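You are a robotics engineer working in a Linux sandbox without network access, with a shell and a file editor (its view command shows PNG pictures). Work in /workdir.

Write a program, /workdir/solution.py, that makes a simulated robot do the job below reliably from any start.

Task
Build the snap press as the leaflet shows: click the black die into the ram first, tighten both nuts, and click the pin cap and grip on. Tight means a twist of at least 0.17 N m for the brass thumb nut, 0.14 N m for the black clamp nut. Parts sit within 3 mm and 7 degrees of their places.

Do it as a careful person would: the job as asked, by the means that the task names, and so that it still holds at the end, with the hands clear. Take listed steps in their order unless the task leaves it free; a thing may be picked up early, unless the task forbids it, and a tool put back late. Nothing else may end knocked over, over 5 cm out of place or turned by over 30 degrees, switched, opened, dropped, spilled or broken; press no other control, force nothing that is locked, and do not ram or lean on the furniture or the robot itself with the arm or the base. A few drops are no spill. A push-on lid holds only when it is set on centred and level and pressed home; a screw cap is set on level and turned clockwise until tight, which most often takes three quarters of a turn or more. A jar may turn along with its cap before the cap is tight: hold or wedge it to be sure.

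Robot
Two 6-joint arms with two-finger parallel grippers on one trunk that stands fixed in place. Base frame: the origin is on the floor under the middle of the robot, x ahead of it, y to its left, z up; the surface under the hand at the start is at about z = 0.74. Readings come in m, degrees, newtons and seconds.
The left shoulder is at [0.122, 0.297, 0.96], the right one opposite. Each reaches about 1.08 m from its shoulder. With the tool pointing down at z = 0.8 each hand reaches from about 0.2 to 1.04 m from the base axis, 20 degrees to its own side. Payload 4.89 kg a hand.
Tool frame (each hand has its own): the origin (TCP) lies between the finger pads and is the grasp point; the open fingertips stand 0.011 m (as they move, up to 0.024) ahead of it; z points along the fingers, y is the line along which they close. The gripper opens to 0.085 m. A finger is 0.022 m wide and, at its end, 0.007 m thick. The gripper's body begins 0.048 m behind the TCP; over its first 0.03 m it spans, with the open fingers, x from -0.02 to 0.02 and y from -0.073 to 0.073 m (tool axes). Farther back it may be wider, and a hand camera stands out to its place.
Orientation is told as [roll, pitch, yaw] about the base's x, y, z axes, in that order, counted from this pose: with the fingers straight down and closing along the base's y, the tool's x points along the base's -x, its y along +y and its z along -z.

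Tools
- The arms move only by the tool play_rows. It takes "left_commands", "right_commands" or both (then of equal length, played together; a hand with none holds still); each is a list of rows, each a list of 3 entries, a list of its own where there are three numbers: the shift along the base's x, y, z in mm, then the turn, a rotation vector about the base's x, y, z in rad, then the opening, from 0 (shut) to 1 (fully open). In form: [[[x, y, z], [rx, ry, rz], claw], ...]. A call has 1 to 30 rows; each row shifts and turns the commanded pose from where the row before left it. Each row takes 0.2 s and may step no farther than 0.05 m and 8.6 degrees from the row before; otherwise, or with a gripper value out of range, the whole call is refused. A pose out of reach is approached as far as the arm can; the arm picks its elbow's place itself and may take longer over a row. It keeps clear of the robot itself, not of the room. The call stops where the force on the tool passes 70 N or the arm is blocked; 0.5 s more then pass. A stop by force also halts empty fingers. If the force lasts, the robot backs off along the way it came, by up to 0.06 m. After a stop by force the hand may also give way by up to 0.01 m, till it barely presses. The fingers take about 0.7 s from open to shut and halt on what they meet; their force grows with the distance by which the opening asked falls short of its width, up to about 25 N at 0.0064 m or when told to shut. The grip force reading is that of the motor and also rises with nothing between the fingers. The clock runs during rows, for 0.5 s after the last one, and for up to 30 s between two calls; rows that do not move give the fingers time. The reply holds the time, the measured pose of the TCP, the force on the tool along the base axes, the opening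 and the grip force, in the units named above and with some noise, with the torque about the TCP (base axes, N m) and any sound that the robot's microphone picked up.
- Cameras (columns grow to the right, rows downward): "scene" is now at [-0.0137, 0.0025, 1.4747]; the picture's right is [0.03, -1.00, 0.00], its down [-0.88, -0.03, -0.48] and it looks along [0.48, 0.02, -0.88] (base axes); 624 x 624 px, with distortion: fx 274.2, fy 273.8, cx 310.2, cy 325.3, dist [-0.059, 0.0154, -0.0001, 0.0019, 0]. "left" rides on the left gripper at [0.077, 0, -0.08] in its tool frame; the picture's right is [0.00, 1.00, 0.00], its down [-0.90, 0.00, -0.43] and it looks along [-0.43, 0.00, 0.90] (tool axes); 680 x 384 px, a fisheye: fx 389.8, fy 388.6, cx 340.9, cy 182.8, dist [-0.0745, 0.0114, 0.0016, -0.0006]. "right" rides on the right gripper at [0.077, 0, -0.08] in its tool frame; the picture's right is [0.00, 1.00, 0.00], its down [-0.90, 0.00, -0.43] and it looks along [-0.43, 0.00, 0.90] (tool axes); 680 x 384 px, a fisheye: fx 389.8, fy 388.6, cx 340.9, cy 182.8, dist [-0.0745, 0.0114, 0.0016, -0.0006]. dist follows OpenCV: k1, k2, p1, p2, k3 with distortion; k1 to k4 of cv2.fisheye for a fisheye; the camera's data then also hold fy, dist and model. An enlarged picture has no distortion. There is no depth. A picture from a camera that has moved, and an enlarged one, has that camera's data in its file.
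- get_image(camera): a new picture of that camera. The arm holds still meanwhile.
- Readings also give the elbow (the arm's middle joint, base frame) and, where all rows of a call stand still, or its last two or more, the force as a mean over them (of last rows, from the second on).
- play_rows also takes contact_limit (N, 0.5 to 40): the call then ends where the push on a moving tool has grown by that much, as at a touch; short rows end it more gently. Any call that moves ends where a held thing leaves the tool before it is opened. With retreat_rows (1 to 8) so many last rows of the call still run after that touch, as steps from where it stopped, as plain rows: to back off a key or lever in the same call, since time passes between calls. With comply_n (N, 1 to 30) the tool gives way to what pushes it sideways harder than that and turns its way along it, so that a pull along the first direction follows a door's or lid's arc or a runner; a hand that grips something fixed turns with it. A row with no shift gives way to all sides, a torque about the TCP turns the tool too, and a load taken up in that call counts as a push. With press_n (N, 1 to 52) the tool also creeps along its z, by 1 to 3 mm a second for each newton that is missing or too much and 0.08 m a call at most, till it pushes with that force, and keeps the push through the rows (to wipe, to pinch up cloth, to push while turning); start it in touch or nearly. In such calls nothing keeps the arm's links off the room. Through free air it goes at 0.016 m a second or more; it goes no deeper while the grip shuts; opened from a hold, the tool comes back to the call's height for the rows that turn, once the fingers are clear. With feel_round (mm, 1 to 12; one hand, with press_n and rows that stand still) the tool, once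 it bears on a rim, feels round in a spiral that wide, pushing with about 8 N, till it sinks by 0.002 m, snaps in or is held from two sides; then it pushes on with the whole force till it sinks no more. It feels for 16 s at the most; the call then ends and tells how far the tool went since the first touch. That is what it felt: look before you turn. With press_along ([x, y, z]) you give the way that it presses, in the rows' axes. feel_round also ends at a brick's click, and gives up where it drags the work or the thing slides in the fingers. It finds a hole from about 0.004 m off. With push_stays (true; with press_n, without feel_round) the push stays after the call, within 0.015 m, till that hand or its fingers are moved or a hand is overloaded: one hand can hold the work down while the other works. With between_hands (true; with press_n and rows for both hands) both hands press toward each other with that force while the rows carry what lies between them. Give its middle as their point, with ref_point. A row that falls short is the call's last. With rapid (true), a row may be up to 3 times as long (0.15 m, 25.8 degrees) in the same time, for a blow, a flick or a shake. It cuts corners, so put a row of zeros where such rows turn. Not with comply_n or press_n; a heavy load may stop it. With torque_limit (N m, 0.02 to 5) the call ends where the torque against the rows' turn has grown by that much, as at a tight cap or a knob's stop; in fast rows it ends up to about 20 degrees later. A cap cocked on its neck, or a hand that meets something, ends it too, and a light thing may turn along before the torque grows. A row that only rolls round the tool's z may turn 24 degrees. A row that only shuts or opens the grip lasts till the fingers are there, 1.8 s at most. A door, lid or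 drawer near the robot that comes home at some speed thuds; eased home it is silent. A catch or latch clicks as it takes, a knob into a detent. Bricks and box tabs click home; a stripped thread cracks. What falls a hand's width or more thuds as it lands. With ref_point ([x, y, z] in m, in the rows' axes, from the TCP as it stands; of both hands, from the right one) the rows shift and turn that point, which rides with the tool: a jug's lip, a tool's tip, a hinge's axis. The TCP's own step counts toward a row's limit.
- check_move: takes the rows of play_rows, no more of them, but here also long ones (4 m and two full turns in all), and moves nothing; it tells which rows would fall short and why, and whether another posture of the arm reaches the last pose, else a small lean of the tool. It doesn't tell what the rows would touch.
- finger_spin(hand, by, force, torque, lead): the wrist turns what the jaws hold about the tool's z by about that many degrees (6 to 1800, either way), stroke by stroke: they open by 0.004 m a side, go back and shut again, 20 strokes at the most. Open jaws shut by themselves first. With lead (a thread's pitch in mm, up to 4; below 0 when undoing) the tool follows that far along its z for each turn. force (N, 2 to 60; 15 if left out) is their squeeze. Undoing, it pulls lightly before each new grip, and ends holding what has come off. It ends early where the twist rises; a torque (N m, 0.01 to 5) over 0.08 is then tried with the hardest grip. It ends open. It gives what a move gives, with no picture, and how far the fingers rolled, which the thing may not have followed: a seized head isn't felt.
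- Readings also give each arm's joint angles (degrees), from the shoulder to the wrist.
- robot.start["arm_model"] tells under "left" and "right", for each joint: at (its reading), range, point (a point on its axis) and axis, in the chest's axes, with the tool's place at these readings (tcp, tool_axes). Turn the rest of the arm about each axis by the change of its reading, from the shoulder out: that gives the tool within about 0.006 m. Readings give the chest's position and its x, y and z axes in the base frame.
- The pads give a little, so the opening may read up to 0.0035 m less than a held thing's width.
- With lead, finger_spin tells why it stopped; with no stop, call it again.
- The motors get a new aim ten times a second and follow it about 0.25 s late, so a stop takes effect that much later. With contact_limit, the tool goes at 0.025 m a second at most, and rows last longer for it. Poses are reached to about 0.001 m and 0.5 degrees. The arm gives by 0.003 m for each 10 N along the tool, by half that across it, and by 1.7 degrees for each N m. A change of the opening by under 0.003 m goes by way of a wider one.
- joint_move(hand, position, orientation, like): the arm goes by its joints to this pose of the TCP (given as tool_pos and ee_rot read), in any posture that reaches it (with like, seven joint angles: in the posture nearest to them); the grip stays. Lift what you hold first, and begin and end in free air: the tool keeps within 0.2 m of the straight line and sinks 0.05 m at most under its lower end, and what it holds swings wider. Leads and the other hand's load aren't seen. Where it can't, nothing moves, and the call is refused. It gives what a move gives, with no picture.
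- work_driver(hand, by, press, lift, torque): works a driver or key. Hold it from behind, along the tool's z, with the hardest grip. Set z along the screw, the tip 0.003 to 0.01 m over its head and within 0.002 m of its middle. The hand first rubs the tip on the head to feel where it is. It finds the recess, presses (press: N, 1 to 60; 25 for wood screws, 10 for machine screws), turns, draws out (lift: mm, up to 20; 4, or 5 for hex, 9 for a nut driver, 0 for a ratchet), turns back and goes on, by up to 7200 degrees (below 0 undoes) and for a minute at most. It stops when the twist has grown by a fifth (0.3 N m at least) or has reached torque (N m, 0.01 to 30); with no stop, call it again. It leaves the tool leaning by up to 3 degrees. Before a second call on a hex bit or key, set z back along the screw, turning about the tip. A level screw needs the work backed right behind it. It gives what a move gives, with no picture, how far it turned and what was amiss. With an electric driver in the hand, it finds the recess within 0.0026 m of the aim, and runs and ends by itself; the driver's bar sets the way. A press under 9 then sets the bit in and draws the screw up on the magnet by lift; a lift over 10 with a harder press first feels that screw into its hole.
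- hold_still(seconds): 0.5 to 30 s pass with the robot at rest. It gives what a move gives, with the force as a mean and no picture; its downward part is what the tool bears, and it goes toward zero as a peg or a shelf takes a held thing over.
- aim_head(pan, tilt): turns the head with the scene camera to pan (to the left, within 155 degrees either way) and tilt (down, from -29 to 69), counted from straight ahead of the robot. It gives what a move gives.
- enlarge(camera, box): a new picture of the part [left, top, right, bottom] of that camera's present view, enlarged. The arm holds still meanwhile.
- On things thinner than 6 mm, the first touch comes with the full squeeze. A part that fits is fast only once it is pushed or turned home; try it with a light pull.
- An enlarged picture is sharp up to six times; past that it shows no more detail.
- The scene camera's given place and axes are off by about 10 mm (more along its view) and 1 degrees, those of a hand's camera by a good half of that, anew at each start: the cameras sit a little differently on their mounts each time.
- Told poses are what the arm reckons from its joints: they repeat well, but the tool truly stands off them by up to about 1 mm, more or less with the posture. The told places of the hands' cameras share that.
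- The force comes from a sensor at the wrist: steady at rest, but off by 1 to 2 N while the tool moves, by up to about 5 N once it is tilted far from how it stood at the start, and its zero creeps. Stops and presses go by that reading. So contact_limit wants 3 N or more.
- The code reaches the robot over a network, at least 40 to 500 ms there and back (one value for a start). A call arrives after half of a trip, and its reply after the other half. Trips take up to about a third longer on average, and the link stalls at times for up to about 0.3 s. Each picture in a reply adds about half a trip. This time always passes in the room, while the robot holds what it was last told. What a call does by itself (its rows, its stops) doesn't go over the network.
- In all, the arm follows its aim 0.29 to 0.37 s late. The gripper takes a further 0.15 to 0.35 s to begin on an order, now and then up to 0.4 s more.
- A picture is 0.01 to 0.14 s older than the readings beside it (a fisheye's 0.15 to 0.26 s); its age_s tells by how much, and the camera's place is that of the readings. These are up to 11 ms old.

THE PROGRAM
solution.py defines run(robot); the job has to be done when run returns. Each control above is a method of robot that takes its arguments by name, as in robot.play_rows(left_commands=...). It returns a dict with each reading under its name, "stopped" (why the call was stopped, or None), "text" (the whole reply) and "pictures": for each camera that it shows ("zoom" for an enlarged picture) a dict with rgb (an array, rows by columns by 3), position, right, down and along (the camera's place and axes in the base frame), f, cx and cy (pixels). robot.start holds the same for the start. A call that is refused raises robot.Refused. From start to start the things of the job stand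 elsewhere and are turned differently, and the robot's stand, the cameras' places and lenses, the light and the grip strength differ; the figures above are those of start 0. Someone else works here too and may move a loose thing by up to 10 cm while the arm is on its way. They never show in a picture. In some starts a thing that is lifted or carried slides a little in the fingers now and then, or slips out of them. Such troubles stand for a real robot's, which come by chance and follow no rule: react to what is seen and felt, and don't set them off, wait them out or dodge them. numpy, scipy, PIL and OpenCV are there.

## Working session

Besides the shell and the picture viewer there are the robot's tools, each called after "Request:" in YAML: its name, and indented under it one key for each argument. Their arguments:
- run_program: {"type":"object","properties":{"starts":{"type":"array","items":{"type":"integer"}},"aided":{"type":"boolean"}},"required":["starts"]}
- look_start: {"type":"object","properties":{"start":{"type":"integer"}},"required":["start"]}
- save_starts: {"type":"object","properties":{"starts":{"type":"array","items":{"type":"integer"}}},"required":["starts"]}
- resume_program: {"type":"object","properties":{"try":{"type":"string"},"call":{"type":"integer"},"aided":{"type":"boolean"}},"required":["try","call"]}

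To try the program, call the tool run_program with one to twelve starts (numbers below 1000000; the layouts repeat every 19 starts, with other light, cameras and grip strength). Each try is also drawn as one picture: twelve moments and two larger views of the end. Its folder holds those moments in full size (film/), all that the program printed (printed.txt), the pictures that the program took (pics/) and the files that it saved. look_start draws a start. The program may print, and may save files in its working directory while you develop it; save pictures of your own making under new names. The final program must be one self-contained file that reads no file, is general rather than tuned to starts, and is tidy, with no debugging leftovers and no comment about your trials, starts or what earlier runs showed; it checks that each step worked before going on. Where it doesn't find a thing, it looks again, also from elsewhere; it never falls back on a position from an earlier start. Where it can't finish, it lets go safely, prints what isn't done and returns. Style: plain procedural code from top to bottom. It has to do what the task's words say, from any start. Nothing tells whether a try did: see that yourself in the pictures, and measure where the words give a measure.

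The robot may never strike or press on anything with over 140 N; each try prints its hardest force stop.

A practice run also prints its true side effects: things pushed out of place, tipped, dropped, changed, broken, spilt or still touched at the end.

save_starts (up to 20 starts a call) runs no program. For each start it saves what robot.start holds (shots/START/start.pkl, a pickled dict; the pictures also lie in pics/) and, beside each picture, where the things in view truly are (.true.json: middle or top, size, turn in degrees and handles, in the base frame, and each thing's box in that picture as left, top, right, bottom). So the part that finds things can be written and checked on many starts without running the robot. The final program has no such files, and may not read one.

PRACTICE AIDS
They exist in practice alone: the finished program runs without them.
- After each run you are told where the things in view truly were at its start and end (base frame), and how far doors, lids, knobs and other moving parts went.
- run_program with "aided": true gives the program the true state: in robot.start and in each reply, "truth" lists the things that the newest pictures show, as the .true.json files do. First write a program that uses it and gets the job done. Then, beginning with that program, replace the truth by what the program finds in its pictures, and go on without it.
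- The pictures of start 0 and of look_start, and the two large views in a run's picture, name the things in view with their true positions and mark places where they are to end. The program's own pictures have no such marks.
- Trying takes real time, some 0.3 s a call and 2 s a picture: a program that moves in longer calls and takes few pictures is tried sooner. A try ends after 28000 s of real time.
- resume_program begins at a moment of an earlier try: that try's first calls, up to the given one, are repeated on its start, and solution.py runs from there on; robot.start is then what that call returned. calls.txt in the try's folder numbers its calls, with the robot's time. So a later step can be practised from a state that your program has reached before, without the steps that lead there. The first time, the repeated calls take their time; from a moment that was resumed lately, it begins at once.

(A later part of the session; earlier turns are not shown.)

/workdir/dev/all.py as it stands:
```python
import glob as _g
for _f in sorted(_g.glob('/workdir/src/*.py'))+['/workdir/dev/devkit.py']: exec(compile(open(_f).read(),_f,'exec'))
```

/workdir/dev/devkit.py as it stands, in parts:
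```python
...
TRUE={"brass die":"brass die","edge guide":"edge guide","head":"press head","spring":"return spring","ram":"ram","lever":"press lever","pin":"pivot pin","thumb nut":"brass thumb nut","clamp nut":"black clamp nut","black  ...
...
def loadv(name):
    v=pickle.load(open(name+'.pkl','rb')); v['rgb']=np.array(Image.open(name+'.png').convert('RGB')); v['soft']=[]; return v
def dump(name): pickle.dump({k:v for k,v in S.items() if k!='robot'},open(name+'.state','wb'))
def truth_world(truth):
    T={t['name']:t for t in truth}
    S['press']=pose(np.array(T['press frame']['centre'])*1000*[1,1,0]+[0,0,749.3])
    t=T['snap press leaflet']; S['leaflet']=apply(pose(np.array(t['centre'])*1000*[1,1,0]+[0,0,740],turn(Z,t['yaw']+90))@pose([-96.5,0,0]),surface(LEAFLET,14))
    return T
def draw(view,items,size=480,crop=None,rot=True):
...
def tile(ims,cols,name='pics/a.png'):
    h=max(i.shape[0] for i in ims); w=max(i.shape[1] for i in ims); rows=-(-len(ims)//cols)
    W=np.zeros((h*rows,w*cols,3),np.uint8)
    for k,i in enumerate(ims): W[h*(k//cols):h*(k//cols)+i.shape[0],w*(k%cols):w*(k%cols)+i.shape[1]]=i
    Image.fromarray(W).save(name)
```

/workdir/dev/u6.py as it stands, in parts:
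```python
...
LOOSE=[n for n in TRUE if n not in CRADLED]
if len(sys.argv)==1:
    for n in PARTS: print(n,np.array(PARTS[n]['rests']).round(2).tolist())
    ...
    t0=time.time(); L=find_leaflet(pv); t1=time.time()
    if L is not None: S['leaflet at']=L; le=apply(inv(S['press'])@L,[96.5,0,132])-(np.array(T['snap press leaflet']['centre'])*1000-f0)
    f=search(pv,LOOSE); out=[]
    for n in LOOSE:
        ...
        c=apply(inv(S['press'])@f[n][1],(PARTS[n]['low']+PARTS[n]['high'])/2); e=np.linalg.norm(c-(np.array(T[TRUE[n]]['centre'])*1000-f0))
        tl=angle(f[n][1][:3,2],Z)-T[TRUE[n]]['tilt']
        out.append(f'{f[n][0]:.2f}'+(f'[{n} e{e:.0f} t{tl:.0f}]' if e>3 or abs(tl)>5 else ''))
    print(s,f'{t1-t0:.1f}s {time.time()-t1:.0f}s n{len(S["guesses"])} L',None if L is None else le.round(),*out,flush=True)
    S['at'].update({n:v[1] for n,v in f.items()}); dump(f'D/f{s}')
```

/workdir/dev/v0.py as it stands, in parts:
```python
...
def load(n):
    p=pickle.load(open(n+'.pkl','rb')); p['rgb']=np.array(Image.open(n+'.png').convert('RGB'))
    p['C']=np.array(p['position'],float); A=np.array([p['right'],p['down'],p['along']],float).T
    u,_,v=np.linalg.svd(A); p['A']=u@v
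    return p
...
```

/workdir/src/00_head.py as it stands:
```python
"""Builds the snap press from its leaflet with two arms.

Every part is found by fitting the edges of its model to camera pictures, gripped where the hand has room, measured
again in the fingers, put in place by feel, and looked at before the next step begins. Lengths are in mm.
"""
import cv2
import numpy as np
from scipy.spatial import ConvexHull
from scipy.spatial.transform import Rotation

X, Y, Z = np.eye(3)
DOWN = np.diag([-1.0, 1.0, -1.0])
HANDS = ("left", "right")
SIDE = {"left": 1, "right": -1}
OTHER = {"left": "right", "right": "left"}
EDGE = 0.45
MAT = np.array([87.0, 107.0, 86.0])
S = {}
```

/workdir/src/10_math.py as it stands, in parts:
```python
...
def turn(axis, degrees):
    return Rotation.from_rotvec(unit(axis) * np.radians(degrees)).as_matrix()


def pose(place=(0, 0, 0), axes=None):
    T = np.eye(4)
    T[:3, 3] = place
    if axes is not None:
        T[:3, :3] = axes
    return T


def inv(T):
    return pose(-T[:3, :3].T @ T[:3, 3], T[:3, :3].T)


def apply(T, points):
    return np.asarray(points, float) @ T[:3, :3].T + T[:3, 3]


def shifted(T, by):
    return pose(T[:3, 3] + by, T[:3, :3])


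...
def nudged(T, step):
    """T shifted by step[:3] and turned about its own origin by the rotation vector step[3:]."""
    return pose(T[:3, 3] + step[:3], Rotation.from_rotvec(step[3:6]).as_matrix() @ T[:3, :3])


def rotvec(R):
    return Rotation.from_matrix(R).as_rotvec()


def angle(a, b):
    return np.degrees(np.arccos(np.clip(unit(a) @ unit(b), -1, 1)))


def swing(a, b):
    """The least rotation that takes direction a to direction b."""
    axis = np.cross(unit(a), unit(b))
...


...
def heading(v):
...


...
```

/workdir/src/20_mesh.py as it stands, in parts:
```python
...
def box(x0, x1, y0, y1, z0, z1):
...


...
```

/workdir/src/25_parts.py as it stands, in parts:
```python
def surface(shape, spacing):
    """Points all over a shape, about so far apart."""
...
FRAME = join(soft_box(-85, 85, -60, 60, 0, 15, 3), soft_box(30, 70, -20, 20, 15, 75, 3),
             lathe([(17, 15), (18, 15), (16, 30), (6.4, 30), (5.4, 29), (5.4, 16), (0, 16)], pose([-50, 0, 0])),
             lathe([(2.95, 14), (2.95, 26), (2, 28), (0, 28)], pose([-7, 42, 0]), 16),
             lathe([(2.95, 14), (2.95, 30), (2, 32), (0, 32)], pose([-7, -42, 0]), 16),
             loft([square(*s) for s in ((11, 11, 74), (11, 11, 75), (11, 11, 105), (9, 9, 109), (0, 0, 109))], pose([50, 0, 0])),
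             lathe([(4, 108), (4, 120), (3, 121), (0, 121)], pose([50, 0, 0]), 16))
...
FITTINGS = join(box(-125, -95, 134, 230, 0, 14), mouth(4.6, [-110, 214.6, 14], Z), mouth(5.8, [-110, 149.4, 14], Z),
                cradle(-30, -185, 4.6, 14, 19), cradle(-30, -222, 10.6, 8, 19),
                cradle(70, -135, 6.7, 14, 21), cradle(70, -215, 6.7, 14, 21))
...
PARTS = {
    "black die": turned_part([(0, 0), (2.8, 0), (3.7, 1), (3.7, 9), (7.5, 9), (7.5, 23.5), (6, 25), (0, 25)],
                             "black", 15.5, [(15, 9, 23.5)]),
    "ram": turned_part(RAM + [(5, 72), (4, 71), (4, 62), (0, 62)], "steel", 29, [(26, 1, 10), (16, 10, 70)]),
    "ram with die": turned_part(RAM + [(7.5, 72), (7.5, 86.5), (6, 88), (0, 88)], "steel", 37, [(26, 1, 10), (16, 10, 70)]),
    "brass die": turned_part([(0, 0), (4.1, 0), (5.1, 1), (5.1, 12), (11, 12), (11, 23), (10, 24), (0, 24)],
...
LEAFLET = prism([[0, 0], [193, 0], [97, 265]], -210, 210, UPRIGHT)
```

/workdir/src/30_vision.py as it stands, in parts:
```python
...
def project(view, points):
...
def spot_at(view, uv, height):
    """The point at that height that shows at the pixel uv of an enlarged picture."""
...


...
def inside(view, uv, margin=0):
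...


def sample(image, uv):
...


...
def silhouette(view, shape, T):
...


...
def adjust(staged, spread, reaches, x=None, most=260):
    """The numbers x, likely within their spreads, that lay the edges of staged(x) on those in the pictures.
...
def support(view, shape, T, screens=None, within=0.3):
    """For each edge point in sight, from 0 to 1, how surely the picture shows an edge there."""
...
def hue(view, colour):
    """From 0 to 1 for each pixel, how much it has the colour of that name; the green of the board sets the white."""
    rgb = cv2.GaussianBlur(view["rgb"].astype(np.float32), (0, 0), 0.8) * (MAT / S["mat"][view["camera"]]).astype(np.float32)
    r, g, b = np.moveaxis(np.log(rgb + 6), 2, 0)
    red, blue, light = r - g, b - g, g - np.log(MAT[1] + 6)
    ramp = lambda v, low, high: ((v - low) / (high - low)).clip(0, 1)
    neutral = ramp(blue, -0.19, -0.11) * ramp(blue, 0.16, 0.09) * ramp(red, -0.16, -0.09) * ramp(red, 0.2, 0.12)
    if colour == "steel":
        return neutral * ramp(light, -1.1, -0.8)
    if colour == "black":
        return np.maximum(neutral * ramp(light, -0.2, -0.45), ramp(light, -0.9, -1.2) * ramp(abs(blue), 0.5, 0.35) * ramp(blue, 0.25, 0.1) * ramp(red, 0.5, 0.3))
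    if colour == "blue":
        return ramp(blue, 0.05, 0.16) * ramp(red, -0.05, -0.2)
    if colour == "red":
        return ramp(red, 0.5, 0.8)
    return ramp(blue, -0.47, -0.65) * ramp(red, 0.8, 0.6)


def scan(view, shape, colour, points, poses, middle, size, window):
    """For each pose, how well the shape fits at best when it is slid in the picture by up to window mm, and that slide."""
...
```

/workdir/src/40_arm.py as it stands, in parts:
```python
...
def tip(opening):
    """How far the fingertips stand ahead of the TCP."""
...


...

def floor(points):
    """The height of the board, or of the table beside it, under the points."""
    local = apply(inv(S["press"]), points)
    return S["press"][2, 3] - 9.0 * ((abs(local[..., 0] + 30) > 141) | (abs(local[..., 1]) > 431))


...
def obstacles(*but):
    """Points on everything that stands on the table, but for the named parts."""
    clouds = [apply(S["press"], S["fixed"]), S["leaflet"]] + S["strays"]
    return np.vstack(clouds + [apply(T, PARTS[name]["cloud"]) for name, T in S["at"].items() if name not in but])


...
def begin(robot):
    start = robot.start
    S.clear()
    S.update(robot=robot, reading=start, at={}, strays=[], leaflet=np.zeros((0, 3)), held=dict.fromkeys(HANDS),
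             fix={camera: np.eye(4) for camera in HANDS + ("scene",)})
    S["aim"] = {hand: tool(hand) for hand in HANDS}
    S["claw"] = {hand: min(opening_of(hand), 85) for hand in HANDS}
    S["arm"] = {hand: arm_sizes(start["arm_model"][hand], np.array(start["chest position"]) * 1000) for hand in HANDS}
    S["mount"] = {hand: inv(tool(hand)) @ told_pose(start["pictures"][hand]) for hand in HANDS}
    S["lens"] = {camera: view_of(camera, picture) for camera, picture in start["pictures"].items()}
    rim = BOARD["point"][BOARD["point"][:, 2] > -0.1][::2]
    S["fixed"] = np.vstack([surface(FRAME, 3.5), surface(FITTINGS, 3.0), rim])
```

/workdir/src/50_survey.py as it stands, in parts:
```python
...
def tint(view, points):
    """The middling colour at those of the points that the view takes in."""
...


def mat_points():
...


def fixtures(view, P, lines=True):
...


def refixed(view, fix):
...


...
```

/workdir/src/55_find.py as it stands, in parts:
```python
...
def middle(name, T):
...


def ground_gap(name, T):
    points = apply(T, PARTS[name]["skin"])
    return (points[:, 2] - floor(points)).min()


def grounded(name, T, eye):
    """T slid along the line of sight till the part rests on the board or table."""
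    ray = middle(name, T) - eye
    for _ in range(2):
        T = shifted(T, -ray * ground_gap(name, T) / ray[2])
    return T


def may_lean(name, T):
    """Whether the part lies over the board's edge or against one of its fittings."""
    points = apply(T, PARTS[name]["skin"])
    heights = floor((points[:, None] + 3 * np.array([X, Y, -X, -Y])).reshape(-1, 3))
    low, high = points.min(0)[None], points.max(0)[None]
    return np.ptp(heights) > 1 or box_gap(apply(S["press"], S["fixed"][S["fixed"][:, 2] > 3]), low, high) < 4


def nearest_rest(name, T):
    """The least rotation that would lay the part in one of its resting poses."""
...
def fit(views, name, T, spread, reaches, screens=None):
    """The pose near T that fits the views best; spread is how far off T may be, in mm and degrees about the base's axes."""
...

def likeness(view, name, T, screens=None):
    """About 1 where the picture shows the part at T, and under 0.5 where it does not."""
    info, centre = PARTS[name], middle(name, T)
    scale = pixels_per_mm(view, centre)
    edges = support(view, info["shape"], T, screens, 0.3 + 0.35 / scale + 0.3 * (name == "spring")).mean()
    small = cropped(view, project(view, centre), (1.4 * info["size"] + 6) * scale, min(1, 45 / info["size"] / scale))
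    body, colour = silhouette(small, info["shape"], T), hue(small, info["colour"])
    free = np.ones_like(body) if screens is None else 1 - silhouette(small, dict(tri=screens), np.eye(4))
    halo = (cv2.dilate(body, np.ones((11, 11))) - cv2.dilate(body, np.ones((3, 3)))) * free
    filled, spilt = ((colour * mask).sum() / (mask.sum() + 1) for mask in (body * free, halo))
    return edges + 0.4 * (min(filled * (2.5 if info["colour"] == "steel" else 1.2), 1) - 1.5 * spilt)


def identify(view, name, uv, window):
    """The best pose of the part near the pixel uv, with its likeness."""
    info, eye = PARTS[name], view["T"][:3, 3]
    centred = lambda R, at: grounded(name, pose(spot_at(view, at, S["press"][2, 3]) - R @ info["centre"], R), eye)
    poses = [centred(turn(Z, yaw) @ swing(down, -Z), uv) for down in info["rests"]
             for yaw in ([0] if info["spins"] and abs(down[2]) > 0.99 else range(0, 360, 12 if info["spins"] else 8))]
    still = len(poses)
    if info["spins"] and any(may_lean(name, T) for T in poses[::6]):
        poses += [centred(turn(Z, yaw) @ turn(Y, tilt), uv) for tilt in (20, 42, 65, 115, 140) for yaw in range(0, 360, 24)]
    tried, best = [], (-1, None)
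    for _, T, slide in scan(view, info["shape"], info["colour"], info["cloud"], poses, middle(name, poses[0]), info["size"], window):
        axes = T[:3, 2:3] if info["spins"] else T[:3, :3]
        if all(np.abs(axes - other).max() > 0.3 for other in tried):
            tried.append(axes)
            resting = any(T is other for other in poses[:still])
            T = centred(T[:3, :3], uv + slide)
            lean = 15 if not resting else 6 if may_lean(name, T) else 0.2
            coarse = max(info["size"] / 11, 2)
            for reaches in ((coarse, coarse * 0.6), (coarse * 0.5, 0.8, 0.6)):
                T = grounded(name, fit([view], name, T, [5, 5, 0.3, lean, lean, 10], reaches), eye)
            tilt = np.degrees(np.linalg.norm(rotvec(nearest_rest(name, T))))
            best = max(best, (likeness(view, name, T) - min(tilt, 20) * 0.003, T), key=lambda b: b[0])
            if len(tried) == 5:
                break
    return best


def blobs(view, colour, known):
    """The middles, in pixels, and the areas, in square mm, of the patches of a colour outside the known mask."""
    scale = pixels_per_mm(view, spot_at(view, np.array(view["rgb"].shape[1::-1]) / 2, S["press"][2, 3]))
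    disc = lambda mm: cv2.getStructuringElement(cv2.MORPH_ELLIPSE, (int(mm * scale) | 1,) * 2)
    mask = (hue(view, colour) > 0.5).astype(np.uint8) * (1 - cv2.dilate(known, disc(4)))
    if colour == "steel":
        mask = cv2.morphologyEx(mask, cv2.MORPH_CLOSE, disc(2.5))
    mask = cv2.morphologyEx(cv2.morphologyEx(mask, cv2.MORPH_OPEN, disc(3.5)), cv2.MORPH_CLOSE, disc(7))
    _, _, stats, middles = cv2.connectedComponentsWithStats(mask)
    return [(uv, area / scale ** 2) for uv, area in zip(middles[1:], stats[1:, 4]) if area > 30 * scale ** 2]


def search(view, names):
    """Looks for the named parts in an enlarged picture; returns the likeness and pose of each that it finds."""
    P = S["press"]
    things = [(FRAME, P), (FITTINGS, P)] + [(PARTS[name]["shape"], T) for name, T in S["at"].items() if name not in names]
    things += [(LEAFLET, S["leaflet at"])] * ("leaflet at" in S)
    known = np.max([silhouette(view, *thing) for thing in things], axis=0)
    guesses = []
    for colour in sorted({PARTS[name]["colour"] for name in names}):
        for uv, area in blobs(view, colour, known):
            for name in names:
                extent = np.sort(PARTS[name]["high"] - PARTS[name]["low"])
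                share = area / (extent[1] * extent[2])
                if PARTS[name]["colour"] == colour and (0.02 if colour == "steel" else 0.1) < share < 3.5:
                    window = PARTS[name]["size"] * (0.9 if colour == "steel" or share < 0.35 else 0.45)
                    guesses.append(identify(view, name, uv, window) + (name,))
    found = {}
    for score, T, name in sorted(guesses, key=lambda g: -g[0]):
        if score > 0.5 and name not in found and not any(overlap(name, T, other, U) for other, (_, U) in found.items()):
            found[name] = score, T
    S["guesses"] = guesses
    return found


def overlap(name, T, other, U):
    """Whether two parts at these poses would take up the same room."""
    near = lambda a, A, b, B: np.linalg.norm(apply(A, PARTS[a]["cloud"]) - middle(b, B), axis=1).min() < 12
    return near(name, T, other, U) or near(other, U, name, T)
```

View /workdir/pics/a.png

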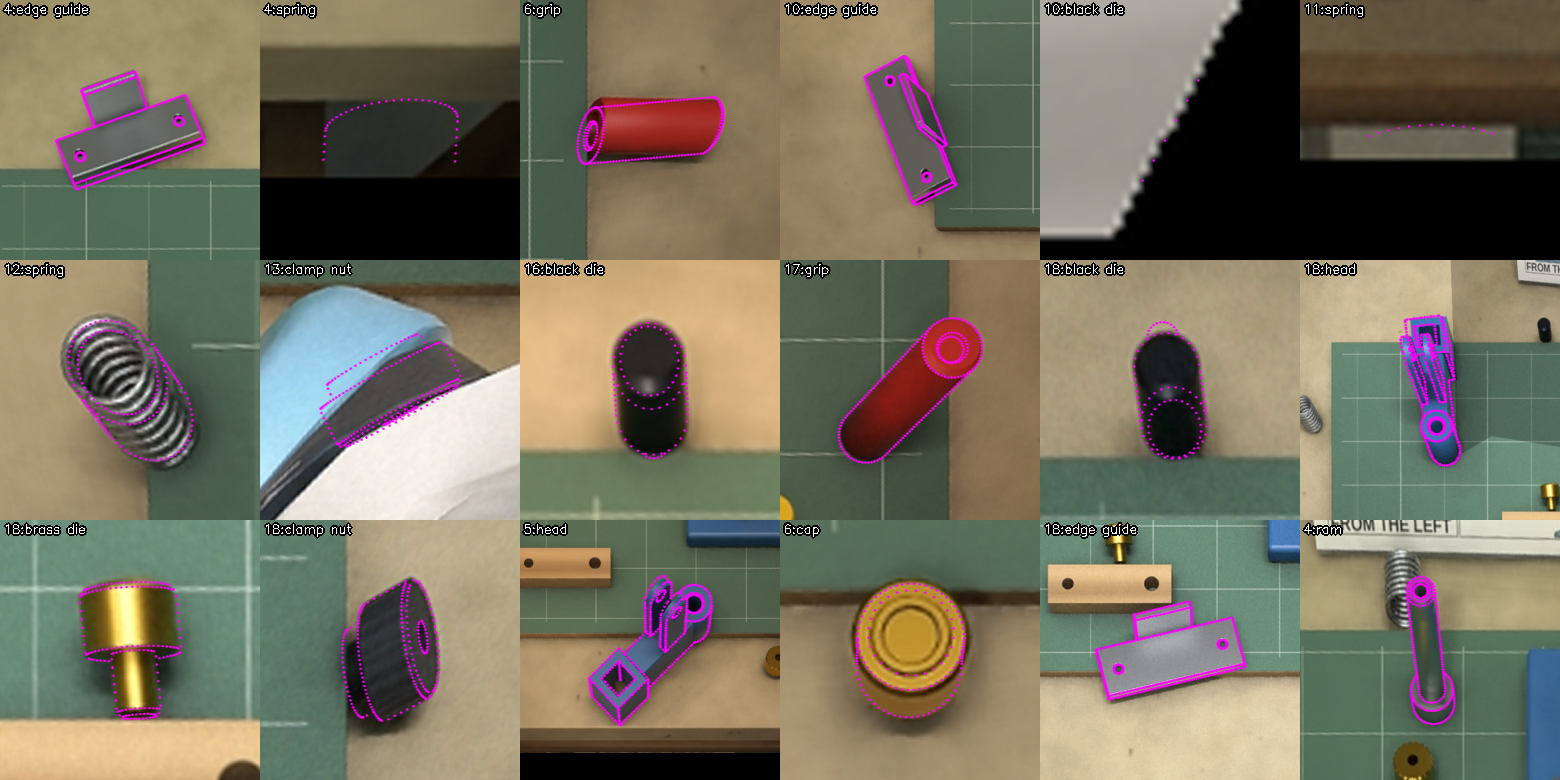

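```bash
cd /workdir && python3 - <<'E'
s=open('src/55_find.py').read()
i=s.index('def ground_gap'); j=s.index('def may_lean')
s=s[:i]+'''def grounded(name, T, eye):
    """T slid along the line of sight till the part rests on the board or table."""
    ray = middle(name, T) - eye
    for _ in range(2):
        points = apply(T, PARTS[name]["skin"])
        gap = np.clip(0, (points[:, 2] - floor(points, 3)).min(), None) * 0
        least, most = ((points[:, 2] - floor(points, rim)).min() for rim in (3, -3))
        T = shifted(T, -ray * (max(least, 0) + min(most, 0)) / ray[2])
    return T


'''.replace('''        gap = np.clip(0, (points[:, 2] - floor(points, 3)).min(), None) * 0
''','')+s[j:]
s=s.replace('''    heights = floor((points[:, None] + 3 * np.array([X, Y, -X, -Y])).reshape(-1, 3))
''','''    heights = np.r_[floor(points, 3), floor(points, -3)]
''')
s=s.replace('''    filled, spilt = ((colour * mask).sum() / (mask.sum() + 1) for mask in (body * free, halo))
    return edges + 0.4 * (min(filled * (2.5 if info["colour"] == "steel" else 1.2), 1) - 1.5 * spilt)
''','''    filled, spilt, clear = ((c * mask).sum() / (mask.sum() + 1) for c, mask in ((colour, body * free), (colour, halo), (hue(small, "ground"), halo)))
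    shown = inside(view, project(view, apply(T, info["skin"]))).mean()
    score = edges + 0.4 * (min(filled * (2.5 if info["colour"] == "steel" else 1.2), 1) - 1.5 * spilt) - loose * max(0.45 - clear, 0)
    return score * min(shown + 0.15, 1)
''').replace('def likeness(view, name, T, screens=None):','def likeness(view, name, T, screens=None, loose=False):')
i=s.index('def identify'); j=s.index('def blobs')
s=s[:i]+'''def identify(view, name, uv, window, screens=None):
    """The likeness and the pose of the best fit of a loose part near the pixel uv."""
    info, eye = PARTS[name], view["T"][:3, 3]
    centred = lambda R, at: grounded(name, pose(spot_at(view, at, S["press"][2, 3]) - R @ info["centre"], R), eye)
    kinds = [[centred(turn(Z, yaw) @ swing(down, -Z), uv) for yaw in
              ([0] if info["spins"] and abs(down[2]) > 0.99 else range(0, 360, 12 if info["spins"] else 8))] for down in info["rests"]]
    if info["spins"] and any(may_lean(name, T) for kind in kinds for T in kind[::6]):
        kinds.append([centred(turn(Z, yaw) @ turn(Y, tilt), uv) for tilt in (20, 42, 65, 115, 140) for yaw in range(0, 360, 24)])
    kind_of = {id(T): k for k, kind in enumerate(kinds) for T in kind}
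    ranked = scan(view, info["shape"], info["colour"], info["cloud"], sum(kinds, []), middle(name, kinds[0][0]), info["size"], window)
    tried, best = [], (-1, None)
    for rough, T, slide in ranked:
        kind, axes = kind_of[id(T)], T[:3, 2:3] if info["spins"] else T[:3, :3]
        alike = [other for k, other in tried if k == kind]
        if rough > ranked[0][0] - 0.2 and len(alike) < 3 - (len(tried) > 4) * 2 and all(np.abs(axes - other).max() > 0.3 for other in alike):
            tried.append((kind, axes))
            T = centred(T[:3, :3], uv + slide)
            lean = 15 if kind == len(info["rests"]) else 7 if may_lean(name, T) else 0.2
            coarse = max(info["size"] / 11, 2)
            for reaches in ((coarse, coarse, coarse * 0.6), (coarse * 0.6, 1, 0.8, 0.6)):
                T = grounded(name, fit([view], name, T, [5, 5, 0.3, lean, lean, 10], reaches, screens), eye)
            tilt = np.degrees(np.linalg.norm(rotvec(nearest_rest(name, T))))
            best = max(best, (likeness(view, name, T, screens, True) - min(tilt, 10) * 0.008, T), key=lambda b: b[0])
    return best


'''+s[j:]
i=s.index('def search'); j=s.index('def overlap')
s=s[:i]+'''def search(view, names, screens=None):
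    """Looks for the named parts in an enlarged picture; returns the pose of each that it finds."""
    things = [(FRAME, S["press"]), (FITTINGS, S["press"])] + [(LEAFLET, T) for T in S["leaflets"]]
    things += [(PARTS[name]["shape"], T) for name, T in S["at"].items() if name not in names]
    known, found = np.max([silhouette(view, *thing) for thing in things], axis=0), {}
    for colour in sorted({PARTS[name]["colour"] for name in names}):
        kin, spots = [name for name in names if PARTS[name]["colour"] == colour], blobs(view, colour, known)
        scores, poses = np.zeros((len(kin), len(spots))), {}
        for i, j in np.ndindex(scores.shape):
            info, (uv, area) = PARTS[kin[i]], spots[j]
            share = area / np.sort(info["high"] - info["low"])[1:].prod()
            if (0.02 if colour == "steel" else 0.1) < share < 3.5:
                window = info["size"] * (0.9 if colour == "steel" or share < 0.35 else 0.45)
                scores[i, j], poses[i, j] = identify(view, kin[i], uv, window, screens)
        for i, j in sorted(zip(*linear_sum_assignment(scores * (scores > 0.68), maximize=True)), key=lambda ij: -scores[ij]):
            if scores[i, j] > 0.68 and not any(overlap(kin[i], poses[i, j], *other) for other in found.items()):
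                found[kin[i]] = poses[i, j]
                S.setdefault("scores", {})[kin[i]] = scores[i, j]
    return found


'''+s[j:]
open('src/55_find.py','w').write(s)
s=open('src/40_arm.py').read()
s=s.replace('def floor(points):','def floor(points, rim=1):').replace('> 141) | (abs(local[..., 1]) > 431))','> 140 + rim) | (abs(local[..., 1]) > 430 + rim))')
s=s.replace('leaflet=np.zeros((0, 3)),','leaflets=[], mat={},')
s=s.replace('''clouds = [apply(S["press"], S["fixed"]), S["leaflet"]] + S["strays"]''','''clouds = [apply(S["press"], S["fixed"])] + [apply(T, S["paper"]) for T in S["leaflets"]] + S["strays"]''')
s=s.replace('''    S["fixed"] = np''','''    S["paper"] = surface(LEAFLET, 14)
    S["fixed"] = np''')
open('src/40_arm.py','w').write(s)
s=open('src/30_vision.py').read()
s=s.replace('''    if colour == "steel":
        return neutral''','''    if colour == "ground":
        return ramp(blue, -0.55, -0.45) * ramp(blue, -0.08, -0.15) * ramp(abs(red), 0.4, 0.32) * ramp(light, -1.1, -0.8)
    if colour == "steel":
        return neutral''')
open('src/30_vision.py','w').write(s)
s=open('src/00_head.py').read()
s=s.replace('from scipy.spatial import ConvexHull','from scipy.optimize import least_squares, linear_sum_assignment\nfrom scipy.spatial import ConvexHull')
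open('src/00_head.py','w').write(s)
s=open('dev/u6.py').read()
s=s.replace("if L is not None: S['leaflet at']=L;","if L is not None: S['leaflets']=[L];").replace("if len(sys.argv)==1:","if 0:")
s=s.replace("f=search(pv,LOOSE); out=[]","""f=search(pv,LOOSE); out=[]; S['at'].update(f)
    f.update(search(pv,[n for n in LOOSE if n not in f],np.vstack([apply(U,PARTS[n]['shape']['tri']) for n,U in f.items()]))); f={n:(S['scores'][n],U) for n,U in f.items()}""").replace(''' n{len(S["guesses"])}''','').replace("tl=angle(f[n][1][:3,2],Z)-T[TRUE[n]]['tilt']","tl=angle(f[n][1][:3,2],Z)-T[TRUE[n]]['tilt']; tl=0 if n=='spring' and tl>175 else tl")
open('dev/u6.py','w').write(s)
s=open('dev/devkit.py').read()
s=s.replace("S['leaflet']=apply(pose(","S['leaflets']=[(pose(").replace(",surface(LEAFLET,14))",")]")
open('dev/devkit.py','w').write(s)
E
cat >> src/50_survey.py <<'E'


def move_world(P):
    """Takes P as the press's pose, and everything that was found beside the press along with it."""
    change = P @ inv(S["press"])
    told = S["lens"]["scene"]["told"]
    S["fix"]["scene"] = inv(told) @ change @ told @ S["fix"]["scene"]
    S.update(press=P, at={name: change @ T for name, T in S["at"].items()}, leaflets=[change @ T for T in S["leaflets"]],
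             strays=[apply(change, cloud) for cloud in S["strays"]])


def align_hands(views, board_known):
    """Finds how the hands' cameras sit on their mounts, and where the press stands, from views of the frame and the board's lines."""
    P, centre, fix = S["press"], apply(S["press"], [0, 0, 15]), dict(S["fix"])
    press = lambda x: nudged(P, np.r_[x[:3], 0, 0, x[3]])
    fixes = lambda x: {hand: nudged(fix[hand], x[4 + 6 * i:10 + 6 * i]) for i, hand in enumerate(HANDS)}
    spread = np.array(([0.3, 0.3, 0.3, 0.001] if board_known else [20, 20, 5, 0.03]) + [5, 5, 12, 0.012, 0.012, 0.012] * 2)
    seen = []
    for view in views:
        if inside(view, project(view, centre), 40):
            _, _, slide = scan(view, FRAME, "blue", S["fixed"][np.abs(S["fixed"][:, 1]) < 61], [P], centre, 60, 55)[0]
            seen.append((view, project(view, centre) + slide))
    misses = lambda x: np.concatenate([x / spread] + [
        (project(refixed(view, fixes(x)[view["camera"]]), apply(press(x), [0, 0, 15])) - uv) / 3 for view, uv in seen])
    x = least_squares(misses, np.zeros(16), x_scale=spread, loss="soft_l1").x
    for reaches, lines in (((10, 7, 5), False), ((5, 3, 2, 1.5, 1, 1), True)):
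        staged = lambda x: [item for view in views for item in fixtures(refixed(view, fixes(x)[view["camera"]]), press(x), lines)]
        x = adjust(staged, spread, reaches, x, 400)
    move_world(press(x))
    S["fix"].update(fixes(x))
    return min(np.concatenate([support(*item, 0.6) for item in fixtures(refixed(view, S["fix"][view["camera"]]), S["press"])[::2]]).mean()
               for view in views)
E
cat > dev/u8.py <<'E'
exec(open('dev/all.py').read())
import sys
for s in [int(a) for a in sys.argv[1:]] or range(19):
    S.clear(); S.update(pickle.load(open(f'D/f{s}.state','rb'))); S['leaflets']=[]
    T={t['name']:t for t in pickle.load(open(f'G/{s}/truth.pkl','rb'))}
    f0=np.array(T['press frame']['centre'])*1000*[1,1,0]+[0,0,749.3]
    V=[loadv(f'G/{s}/{h}{k}') for h in HANDS for k in range(4) if os.path.exists(f'G/{s}/{h}{k}.pkl')]
    for h in HANDS: S['mat'][h]=tint([v for v in V if v['camera']==h][0],mat_points())
    t0=time.time(); q=align_hands(V,False); t1=time.time()
    res=[]
    for v in V+[loadv(f'G/{s}/{h}z2') for h in HANDS]:
        v=refixed(v,S['fix'][v['camera']])
        x=adjust(lambda x:fixtures(v,nudged(S['press'],np.r_[x,0,0,0,0])),[2,2],(1.5,1,1)); res.append(x)
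    res=np.array(res)
    print(s,len(V),f'{t1-t0:.0f}s q{q:.2f}',S['press'][:3,3]-f0,f"{heading(S['press'][:3,0]):.2f}",*[np.r_[S['fix'][h][:3,3],np.degrees(rotvec(S['fix'][h][:3,:3]))].round(1) for h in HANDS],'rms %.2f'%np.sqrt((res[:-2]**2).mean()),res[-2:].ravel(),flush=True)
    dump(f'D/c{s}')
E
(python3 dev/u6.py | cut -c1-220; python3 dev/u8.py)
```

```text
0 1.4s 6s L [ 5. -0. -1.] 1.03 1.00 1.08 1.05 1.05 1.18 1.02 1.02 1.20 1.15
1 1.4s 8s L [ 4. -0. -1.] 1.01 1.13 1.04 1.06 1.09 1.11 0.94 1.00 1.25 1.14
2 1.3s 8s L [ 3. -1. -1.] 1.08 0.96 1.06 1.17 1.09 1.18 1.01 1.15 1.20 1.12
3 1.3s 7s L [ 5. -1. -1.] 1.05 1.10 1.12 1.14 1.15 1.16 1.00 1.05 1.31 1.15
4 1.4s 10s L [ 6. -0. -1.] 1.00 0.98 head:MISSING 0.80[spring e5 t0] 0.94 1.10 1.00 1.00 1.19 1.07
5 1.4s 6s L [ 6.  1. -1.] 1.08 1.11 1.02 1.15 1.03 1.10 1.02 1.15 1.15 1.16
6 1.3s 6s L [ 4. -1. -1.] 1.01[brass die e3 t174] 1.11 1.12 1.16 1.17 1.10 1.00 1.11 1.03 1.17
7 1.3s 7s L [ 5.  1. -1.] 1.03 1.10 1.02 1.11 1.05 1.16 1.04 1.08 1.17 1.09
8 1.3s 7s L [ 6.  1. -1.] 1.04 1.21 1.12 1.16 1.16 1.13 0.91 1.02 1.20 1.22
9 1.3s 7s L [ 3. -1. -1.] 1.02 edge guide:MISSING 1.13 1.14 1.05 1.17 0.97 1.14 1.18 1.24
10 1.4s 7s L [ 4.  1. -1.] 1.08 0.89[edge guide e5 t-1] 1.10 1.14 1.15 1.11 0.96 1.00 1.14 1.10
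11 1.4s 6s L [ 6. -0. -1.] 0.99 1.07 1.05 1.03 1.04 1.13 1.05 1.10 1.14 1.11
12 1.3s 7s L [ 5. -1. -1.] 1.04 1.04[edge guide e3 t-0] 1.13 1.12 0.99 1.17 1.05 1.13 1.16 1.11
13 1.3s 7s L [ 5.  1. -1.] 1.09 1.03 1.06 1.12 1.01 1.17 clamp nut:MISSING 1.10 1.23 1.12
14 1.3s 6s L [ 5. -1. -1.] 1.11 1.10 1.12 1.20 1.13 1.18 0.93 1.06 1.19 1.16
15 1.3s 7s L [ 4.  1. -1.] 1.06 1.12 1.15 1.20 1.14 1.11 1.02 1.12 1.19 1.11
16 1.4s 8s L [ 6.  0. -1.] 0.98 1.04 1.02 1.10 1.01 1.11 0.99 0.88[black die e1 t14] 1.13 1.10
17 1.3s 7s L [ 5.  0. -1.] 1.04 0.98 1.13 1.15 1.10 1.15 1.07 1.11 1.16 1.10
18 1.3s 10s L [ 6. -1. -1.] 0.91 1.11[edge guide e4 t3] 0.76 1.24 1.02 1.12 0.83[clamp nut e3 t1] 0.92[black die e1 t13] 1.19 1.15
0 8 2s q0.49 [ 0.13 -0.87  0.3 ] 0.13 [ 1.7  5.4 13.3  0.8  0.1  0.3] [-1.3  0.1 19.9 -0.2 -0.4  0.2] rms 0.11 [ 0.21  0.88 -0.03  0.05]
1 8 2s q0.27 [1.58 0.59 0.67] 0.10 [ 2.   7.8  8.4  0.1 -0.5 -0.3] [  1.9  -3.1 -11.6  -0.1   0.1   0.8] rms 0.75 [0.1  0.58 0.43 0.24]
2 8 2s q0.47 [-0.02 -0.29 -0.77] -0.09 [-6.2 -5.   5.7 -0.1  0.2  0.2] [-0.1  5.3 -3.1 -0.  -0.7  0.2] rms 0.18 [-0.01  0.6   0.35  0.51]
3 8 1s q0.47 [-0.64  0.67 -0.15] 0.08 [ 4.  -5.  -0.3 -0.  -0.1  0.5] [-0.5  0.3 26.7  0.   0.5 -0.4] rms 0.18 [ 0.03  0.94 -0.45 -0.04]
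4 8 2s q0.43 [-0.43  0.26 -0.14] 0.20 [ 3.   2.   4.   0.   0.2 -0.4] [-1.3 -0.1 11.4  0.1 -0.   0.2] rms 0.38 [ 0.28  0.95 -0.06 -0.19]
5 8 2s q0.51 [-0.14  0.77  0.64] -0.12 [ 2.8  4.9  2.8 -0.3  0.2  0.1] [ -6.2   0.  -14.2   0.3   0.2  -0.3] rms 0.08 [0.09 0.72 0.58 0.26]
6 8 2s q0.38 [-0.15 -0.13 -0.56] 0.22 [  2.2   7.4 -12.7   0.   -0.3  -0.4] [ 3.1  3.4 -6.1 -0.9 -0.3 -0.4] rms 0.40 [ 0.27  1.   -0.52 -0.18]
7 8 2s q0.41 [-0.14 -0.07  0.29] -0.06 [ 0.7 -0.9 -7.9  0.   0.2  0.2] [ 1.4 -1.4 -4.4  0.3  0.6 -0.5] rms 0.42 [0.23 0.2  0.53 0.24]
8 8 2s q0.39 [-1.21 -0.33  0.16] 0.44 [ 4.5  4.2 -8.4  0.1  0.1  0. ] [-7.8 -0.   4.3  0.3 -0.4 -0.5] rms 0.40 [ 0.89  0.89 -0.35  0.44]
9 8 2s q0.51 [0.11 0.35 0.33] 0.07 [ -2.    1.8 -10.7   0.    0.    0.2] [ 7.1 -1.8 -3.9  0.1 -0.4  0.3] rms 0.14 [0.28 0.25 0.19 0.22]
10 8 2s q0.48 [ 0.42 -0.7   0.01] 0.18 [  5.1   2.8 -12.5   0.5  -0.9  -0.7] [-0.4 -6.2 -6.7  0.1 -0.3 -0.8] rms 0.11 [ 0.47  0.78 -0.21  0.28]
11 8 2s q0.43 [ 0.23 -0.52 -0.28] -0.06 [-5.5 -0.   4.3 -0.5 -0.3 -0.4] [ 1.1 -2.7 -5.6  0.5  0.2  0.1] rms 0.52 [-0.28  1.01  0.19  0.23]
12 8 2s q0.48 [0.72 0.15 0.58] -0.11 [-3.7  1.5 11.9  0.2 -0.2  0.2] [ 2.2 -1.3  0.6  0.4 -0.3 -0.2] rms 0.27 [-0.01  0.66  0.56  0.44]
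13 8 1s q0.46 [ 0.3   0.3  -0.33] -0.30 [  3.2  -9.  -12.5   0.3  -0.3   0.6] [ 0.9 -3.3  1.7  0.4 -0.  -0.4] rms 0.27 [-0.59  0.78  0.59  0.39]
14 8 1s q0.44 [1.17 0.08 0.78] 0.00 [ 0.3 -1.   7.5 -0.2  0.1 -0.1] [ 6.4  0.2  4.3  0.4 -0.  -0.5] rms 0.33 [0.41 0.44 0.52 0.37]
15 8 2s q0.45 [-0.5  -0.76 -0.05] 0.19 [-2.1  1.6  6.   0.3  0.1  0.2] [ 4.8 -1.8 -2.2 -0.3  0.3 -0.1] rms 0.23 [ 0.45  1.27 -0.26  0.1 ]
16 8 2s q0.52 [ 0.39  1.22 -0.13] 0.04 [-3.3  1.5  0.4  0.3 -0.6 -0.1] [ 7.6 -1.2 11.3 -0.1  0.   0.3] rms 0.18 [ 0.22  0.4  -0.12 -0.14]
17 8 2s q0.47 [-1.12  0.24 -1.  ] -0.15 [3.3 3.3 1.  0.3 0.1 0.1] [ 3.   0.8 -4.1 -0.2 -0.2  0.3] rms 0.36 [-0.43  0.63  0.3   0.44]
18 8 2s q0.46 [ 0.38 -0.45  0.75] -0.02 [  2.9   2.7 -11.2   0.5  -0.4   0.6] [ 4.1  4.6 -2.8  0.6  0.4  0.1] rms 0.27 [0.14 0.51 0.38 0.38]
```

```bash
cd /workdir && cat > dev/u9.py <<'E'
exec(open('dev/all.py').read())
import sys
for s in (1,6,11,4):
    S.clear(); S.update(pickle.load(open(f'D/c{s}.state','rb')))
    V=[loadv(f'G/{s}/{h}{k}') for h in HANDS for k in range(4)]
    for rep in range(2):
      out=[]
      for v in V:
        v=refixed(v,S['fix'][v['camera']])
        x=adjust(lambda x:fixtures(v,nudged(S['press'],x)),[2,2,2,.01,.01,.01],(3,2,1.5,1,1,1),most=400); out.append(np.r_[x[:3],np.degrees(x[3:])])
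      print(s,*np.array(out).round(1))
      if rep==0:
        P=S['press']; fix=dict(S['fix'])
        press = lambda x: nudged(P, np.r_[x[:3], 0, 0, x[3]])
        fixes = lambda x: {hand: nudged(fix[hand], x[4 + 6 * i:10 + 6 * i]) for i, hand in enumerate(HANDS)}
        x=adjust(lambda x: [item for view in V for item in fixtures(refixed(view, fixes(x)[view["camera"]]), press(x))],[20,20,5,.03]+[5,5,12,.012,.012,.012]*2,[3]*8+[2]*5+[1.5]*3,None,400)
        print('  more',x[:3],x[4:7],x[10:13]); S['press']=press(x); S['fix'].update(fixes(x))
E
python3 dev/u9.py
```

```text
1 [-0.1 -0.3 -0.8  0.2  0.1  0. ] [ 0.3 -1.7  0.2  0.2  0.1 -0.1] [-0.3 -0.7  0.7 -0.   0.2  0.1] [-1.6 -1.2  0.3 -0.3  0.1 -0. ] [ 0.1  0.1 -0.1  0.1 -0.1 -0. ] [ 0.1  0.4 -0.2 -0.2 -0.1 -0. ] [-0.4  0.6  0.3 -0.  -0.   0. ] [-0.1  0.1 -0.   0.1 -0.  -0. ]
  more [-0.06 -0.05  0.08] [ 0.16 -0.13  0.07] [-0.07  0.05 -0.01]
1 [-0.1 -0.3 -0.8  0.2  0.1  0. ] [ 0.4 -1.5  0.1  0.2  0.1 -0.1] [-0.3 -0.6  0.5 -0.   0.2  0. ] [-1.6 -1.2  0.2 -0.3  0.1 -0. ] [ 0.1  0.1 -0.2  0.  -0.1 -0. ] [ 0.2  0.5 -0.3 -0.2 -0.1 -0. ] [-0.4  0.6  0.3 -0.1 -0.   0. ] [-0.1  0.1 -0.1  0.1 -0.  -0. ]
6 [ 0.1  0.4  0.3 -0.  -0.2  0.1] [-0.3  0.4 -0.1 -0.1  0.2 -0.1] [-0.2  0.2  0.1 -0.   0.  -0. ] [ 0.   0.2  0.   0.1 -0.  -0. ] [-0.4 -0.6  0.1  0.3 -0.3 -0.1] [ 0.2 -1.  -0.4  0.1 -0.  -0.1] [ 0.3 -0.4 -0.2  0.  -0.2 -0. ] [ 0.7 -0.6 -0.5 -0.1 -0.2 -0.1]
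  more [ 0.03 -0.08  0.02] [-0.03 -0.01 -0.01] [ 0.02  0.02 -0.04]
6 [ 0.1  0.4  0.3 -0.  -0.2  0.1] [-0.4  0.5 -0.1 -0.1  0.2 -0.1] [-0.2  0.2  0.1 -0.1  0.  -0. ] [ 0.1  0.2 -0.   0.1 -0.  -0. ] [-0.4 -0.5  0.1  0.3 -0.3 -0.1] [ 0.2 -0.8 -0.3  0.1 -0.  -0.1] [ 0.3 -0.3 -0.1  0.  -0.3 -0. ] [ 0.6 -0.6 -0.5 -0.1 -0.1 -0. ]
11 [-0.2  0.3  0.4 -0.  -0.4  0. ] [-0.1  1.7  0.3 -0.3 -0.1 -0.1] [ 0.2  0.3  0.5 -0.1 -0.3  0. ] [ 1.   0.4 -0.5  0.1 -0.1 -0. ] [ 0.  -0.2  0.3  0.1 -0.3 -0. ] [-0.  -0.1 -0.3 -0.3  0.1 -0.1] [-0.3 -0.2  0.  -0.   0.   0. ] [ 0.1 -0.3 -0.   0.  -0.2 -0. ]
  more [0.08 0.08 0.1 ] [0.21 0.04 0.06] [ 0.08  0.16 -0.08]
11 [-0.2  0.3  0.3 -0.1 -0.5  0. ] [-0.1  1.5  0.3 -0.3 -0.1 -0. ] [ 0.2  0.3  0.5 -0.1 -0.3  0. ] [ 0.8  0.5 -0.7  0.2 -0.1  0. ] [-0.  -0.2  0.3  0.1 -0.3 -0. ] [-0.2 -0.2 -0.3 -0.3  0.1 -0. ] [-0.4 -0.2  0.   0.   0.   0. ] [ 0.1 -0.4 -0.   0.1 -0.2 -0. ]
4 [0.2 0.2 0.1 0.  0.1 0. ] [-0.6  0.2 -0.1  0.1  0.3 -0.1] [-0.6  0.7  0.3 -0.1  0.2 -0.1] [-0.1  0.1  0.  -0.  -0.1 -0. ] [-0.2 -0.3  0.4  0.1 -0.2 -0. ] [ 0.2 -0.7  0.3  0.2  0.  -0.1] [ 0.3 -0.2 -0.   0.1 -0.2  0. ] [ 1.1 -0.7 -0.4 -0.2 -0.1 -0.1]
  more [ 0.03 -0.06 -0.04] [ 0.03 -0.19  0.08] [-0.13  0.02  0.11]
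4 [ 0.2  0.2  0.1 -0.   0.1  0. ] [-0.6  0.3 -0.1  0.1  0.3 -0.1] [-0.6  0.7  0.3 -0.1  0.1 -0.1] [-0.1  0.2 -0.1  0.  -0.1 -0. ] [-0.3 -0.4  0.3  0.1 -0.2 -0. ] [ 0.2 -0.6  0.2  0.2  0.  -0.1] [ 0.3 -0.2 -0.1  0.1 -0.2  0. ] [ 1.  -0.7 -0.5 -0.2 -0.1 -0.1]
```

```bash
cd /workdir && cat > dev/u10.py <<'E'
exec(open('dev/all.py').read())
ims=[]; R=[]
NOM=pose([77,0,-80],Rotation.from_rotvec(np.radians([-19.96,-19.99,88.39])).as_matrix())
print(NOM)
for s in range(19):
    S.clear(); S.update(pickle.load(open(f'D/c{s}.state','rb')))
    for h in HANDS:
        v=refixed(loadv(f'G/{s}/{h}z'),S['fix'][h]); op=pickle.load(open(f'G/{s}/{h}.op','rb'))
        g,t=op/2,tip(op); T=v['told']@inv(NOM)
        pad=box(-11,11,0,7,t-37.5,t)
        st=lambda x:[(v,pad,T@pose([x[0],x[1]+g+x[3],x[2]]),None),(v,pad,T@pose([x[0],x[1]-g-7-x[3],x[2]]),None)]
        x=adjust(st,[2,2,2,1],(2,1.5,1,0.7,0.5,0.4)); R.append(x)
        if s in (1,4,9): ims.append(draw(v,[i[1:] for i in st(x)],520,None,False)[190:])
R=np.array(R); print(R.mean(0),R.std(0)); print(R[:12]); tile(ims,3)
E
python3 dev/u10.py
```

```text
[[ -0.    -0.9   -0.43  77.  ]
 [  1.    -0.    -0.     0.  ]
 [  0.    -0.43   0.9  -80.  ]
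 [  0.     0.     0.     1.  ]]
[-1.65  0.35  0.97  0.43] [0.76 0.32 0.77 0.12]
[[-1.35 -0.19  1.43  0.42]
 [-0.36 -0.1  -0.36  0.14]
 [-2.89  0.76  0.32  0.42]
 [-2.6   0.58  0.85  0.43]
 [-1.34 -0.06  2.    0.36]
 [-2.17  0.93  0.84  0.44]
 [-1.74  0.47  1.35  0.62]
 [-0.02  0.28  0.53  0.18]
 [-2.12  0.42  0.89  0.42]
 [-0.82  0.16  1.66  0.46]
 [-1.86  0.74  0.98  0.49]
 [-0.28  0.42 -0.85  0.82]]
```

View /workdir/pics/a.png

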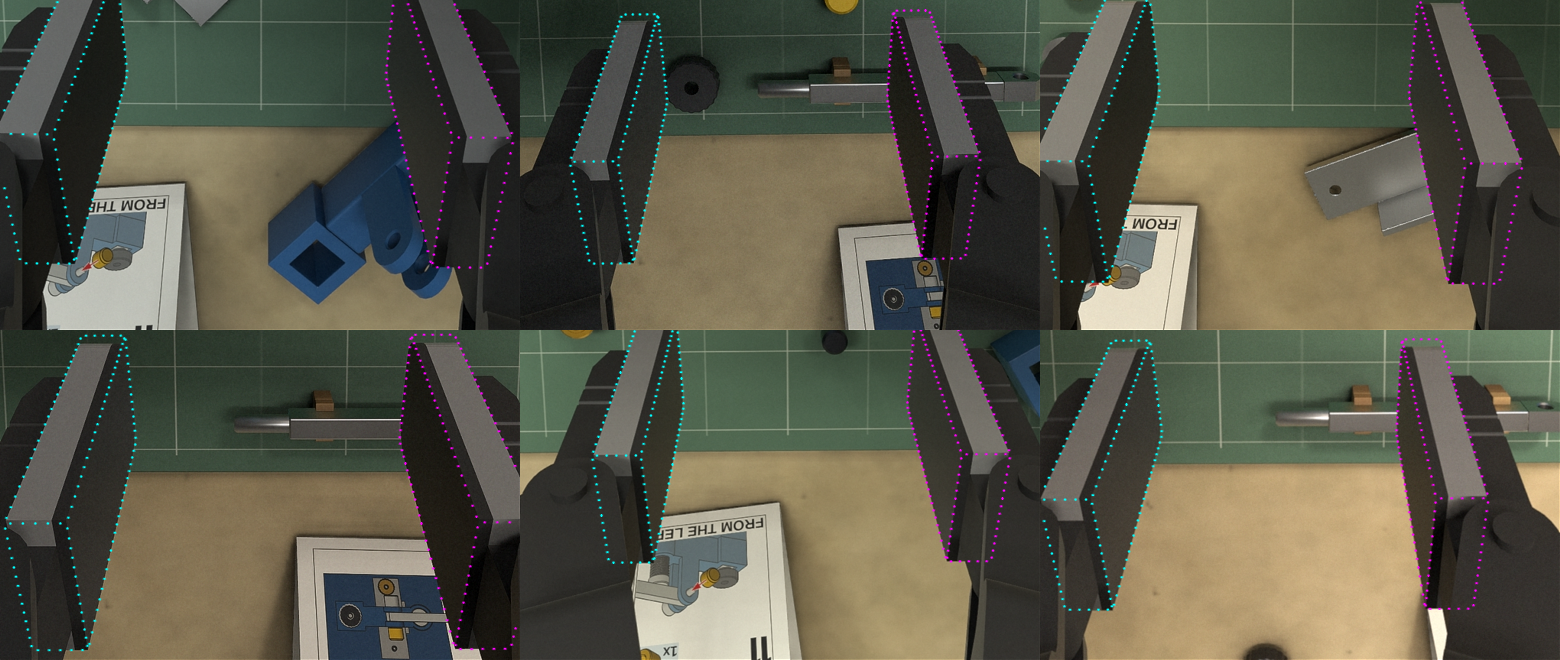

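```bash
cd /workdir && cat > dev/u11.py <<'E'
exec(open('dev/all.py').read())
for zn in ('z2','z3'):
  R=[]
  for s in range(0,19,2):
    for h in HANDS:
        w=loadv(f'G/{s}/{h}0'); z=loadv(f'G/{s}/{h}{zn}'); z['T']=w['T']
        u,v=np.meshgrid(np.arange(680.),np.arange(680.))
        pts=apply(z['T'],np.stack([(u-z['cx'])/z['f'],(v-z['cy'])/z['fy'],1+0*u],-1)*100)
        uv=project(w,pts); a=sample(w['rgb'].astype(np.float32),uv).mean(2); b=z['rgb'].astype(np.float32).mean(2); k=z['f']/w['f']
        a=cv2.GaussianBlur(a,(0,0),k); b=cv2.GaussianBlur(b,(0,0),k*1.3)
        W=np.eye(2,3,dtype=np.float32); _,W=cv2.findTransformECC(b,a,W,cv2.MOTION_AFFINE,(3,50,1e-5))
        R.append(np.r_[(W@[340,340,1]-340)/k,(W[0,0]-1)*1e3,(W[1,1]-1)*1e3,k])
  print(zn,np.mean(R,0),np.std(R,0))
E
python3 dev/u11.py
```

```text
z2 [-0.41 -0.24  0.02 -1.92  2.36] [0.1  0.15 0.66 0.72 0.  ]
z3 [-0.3  -0.04 -4.05  3.87  5.66] [0.16 0.22 6.15 6.22 0.  ]
```

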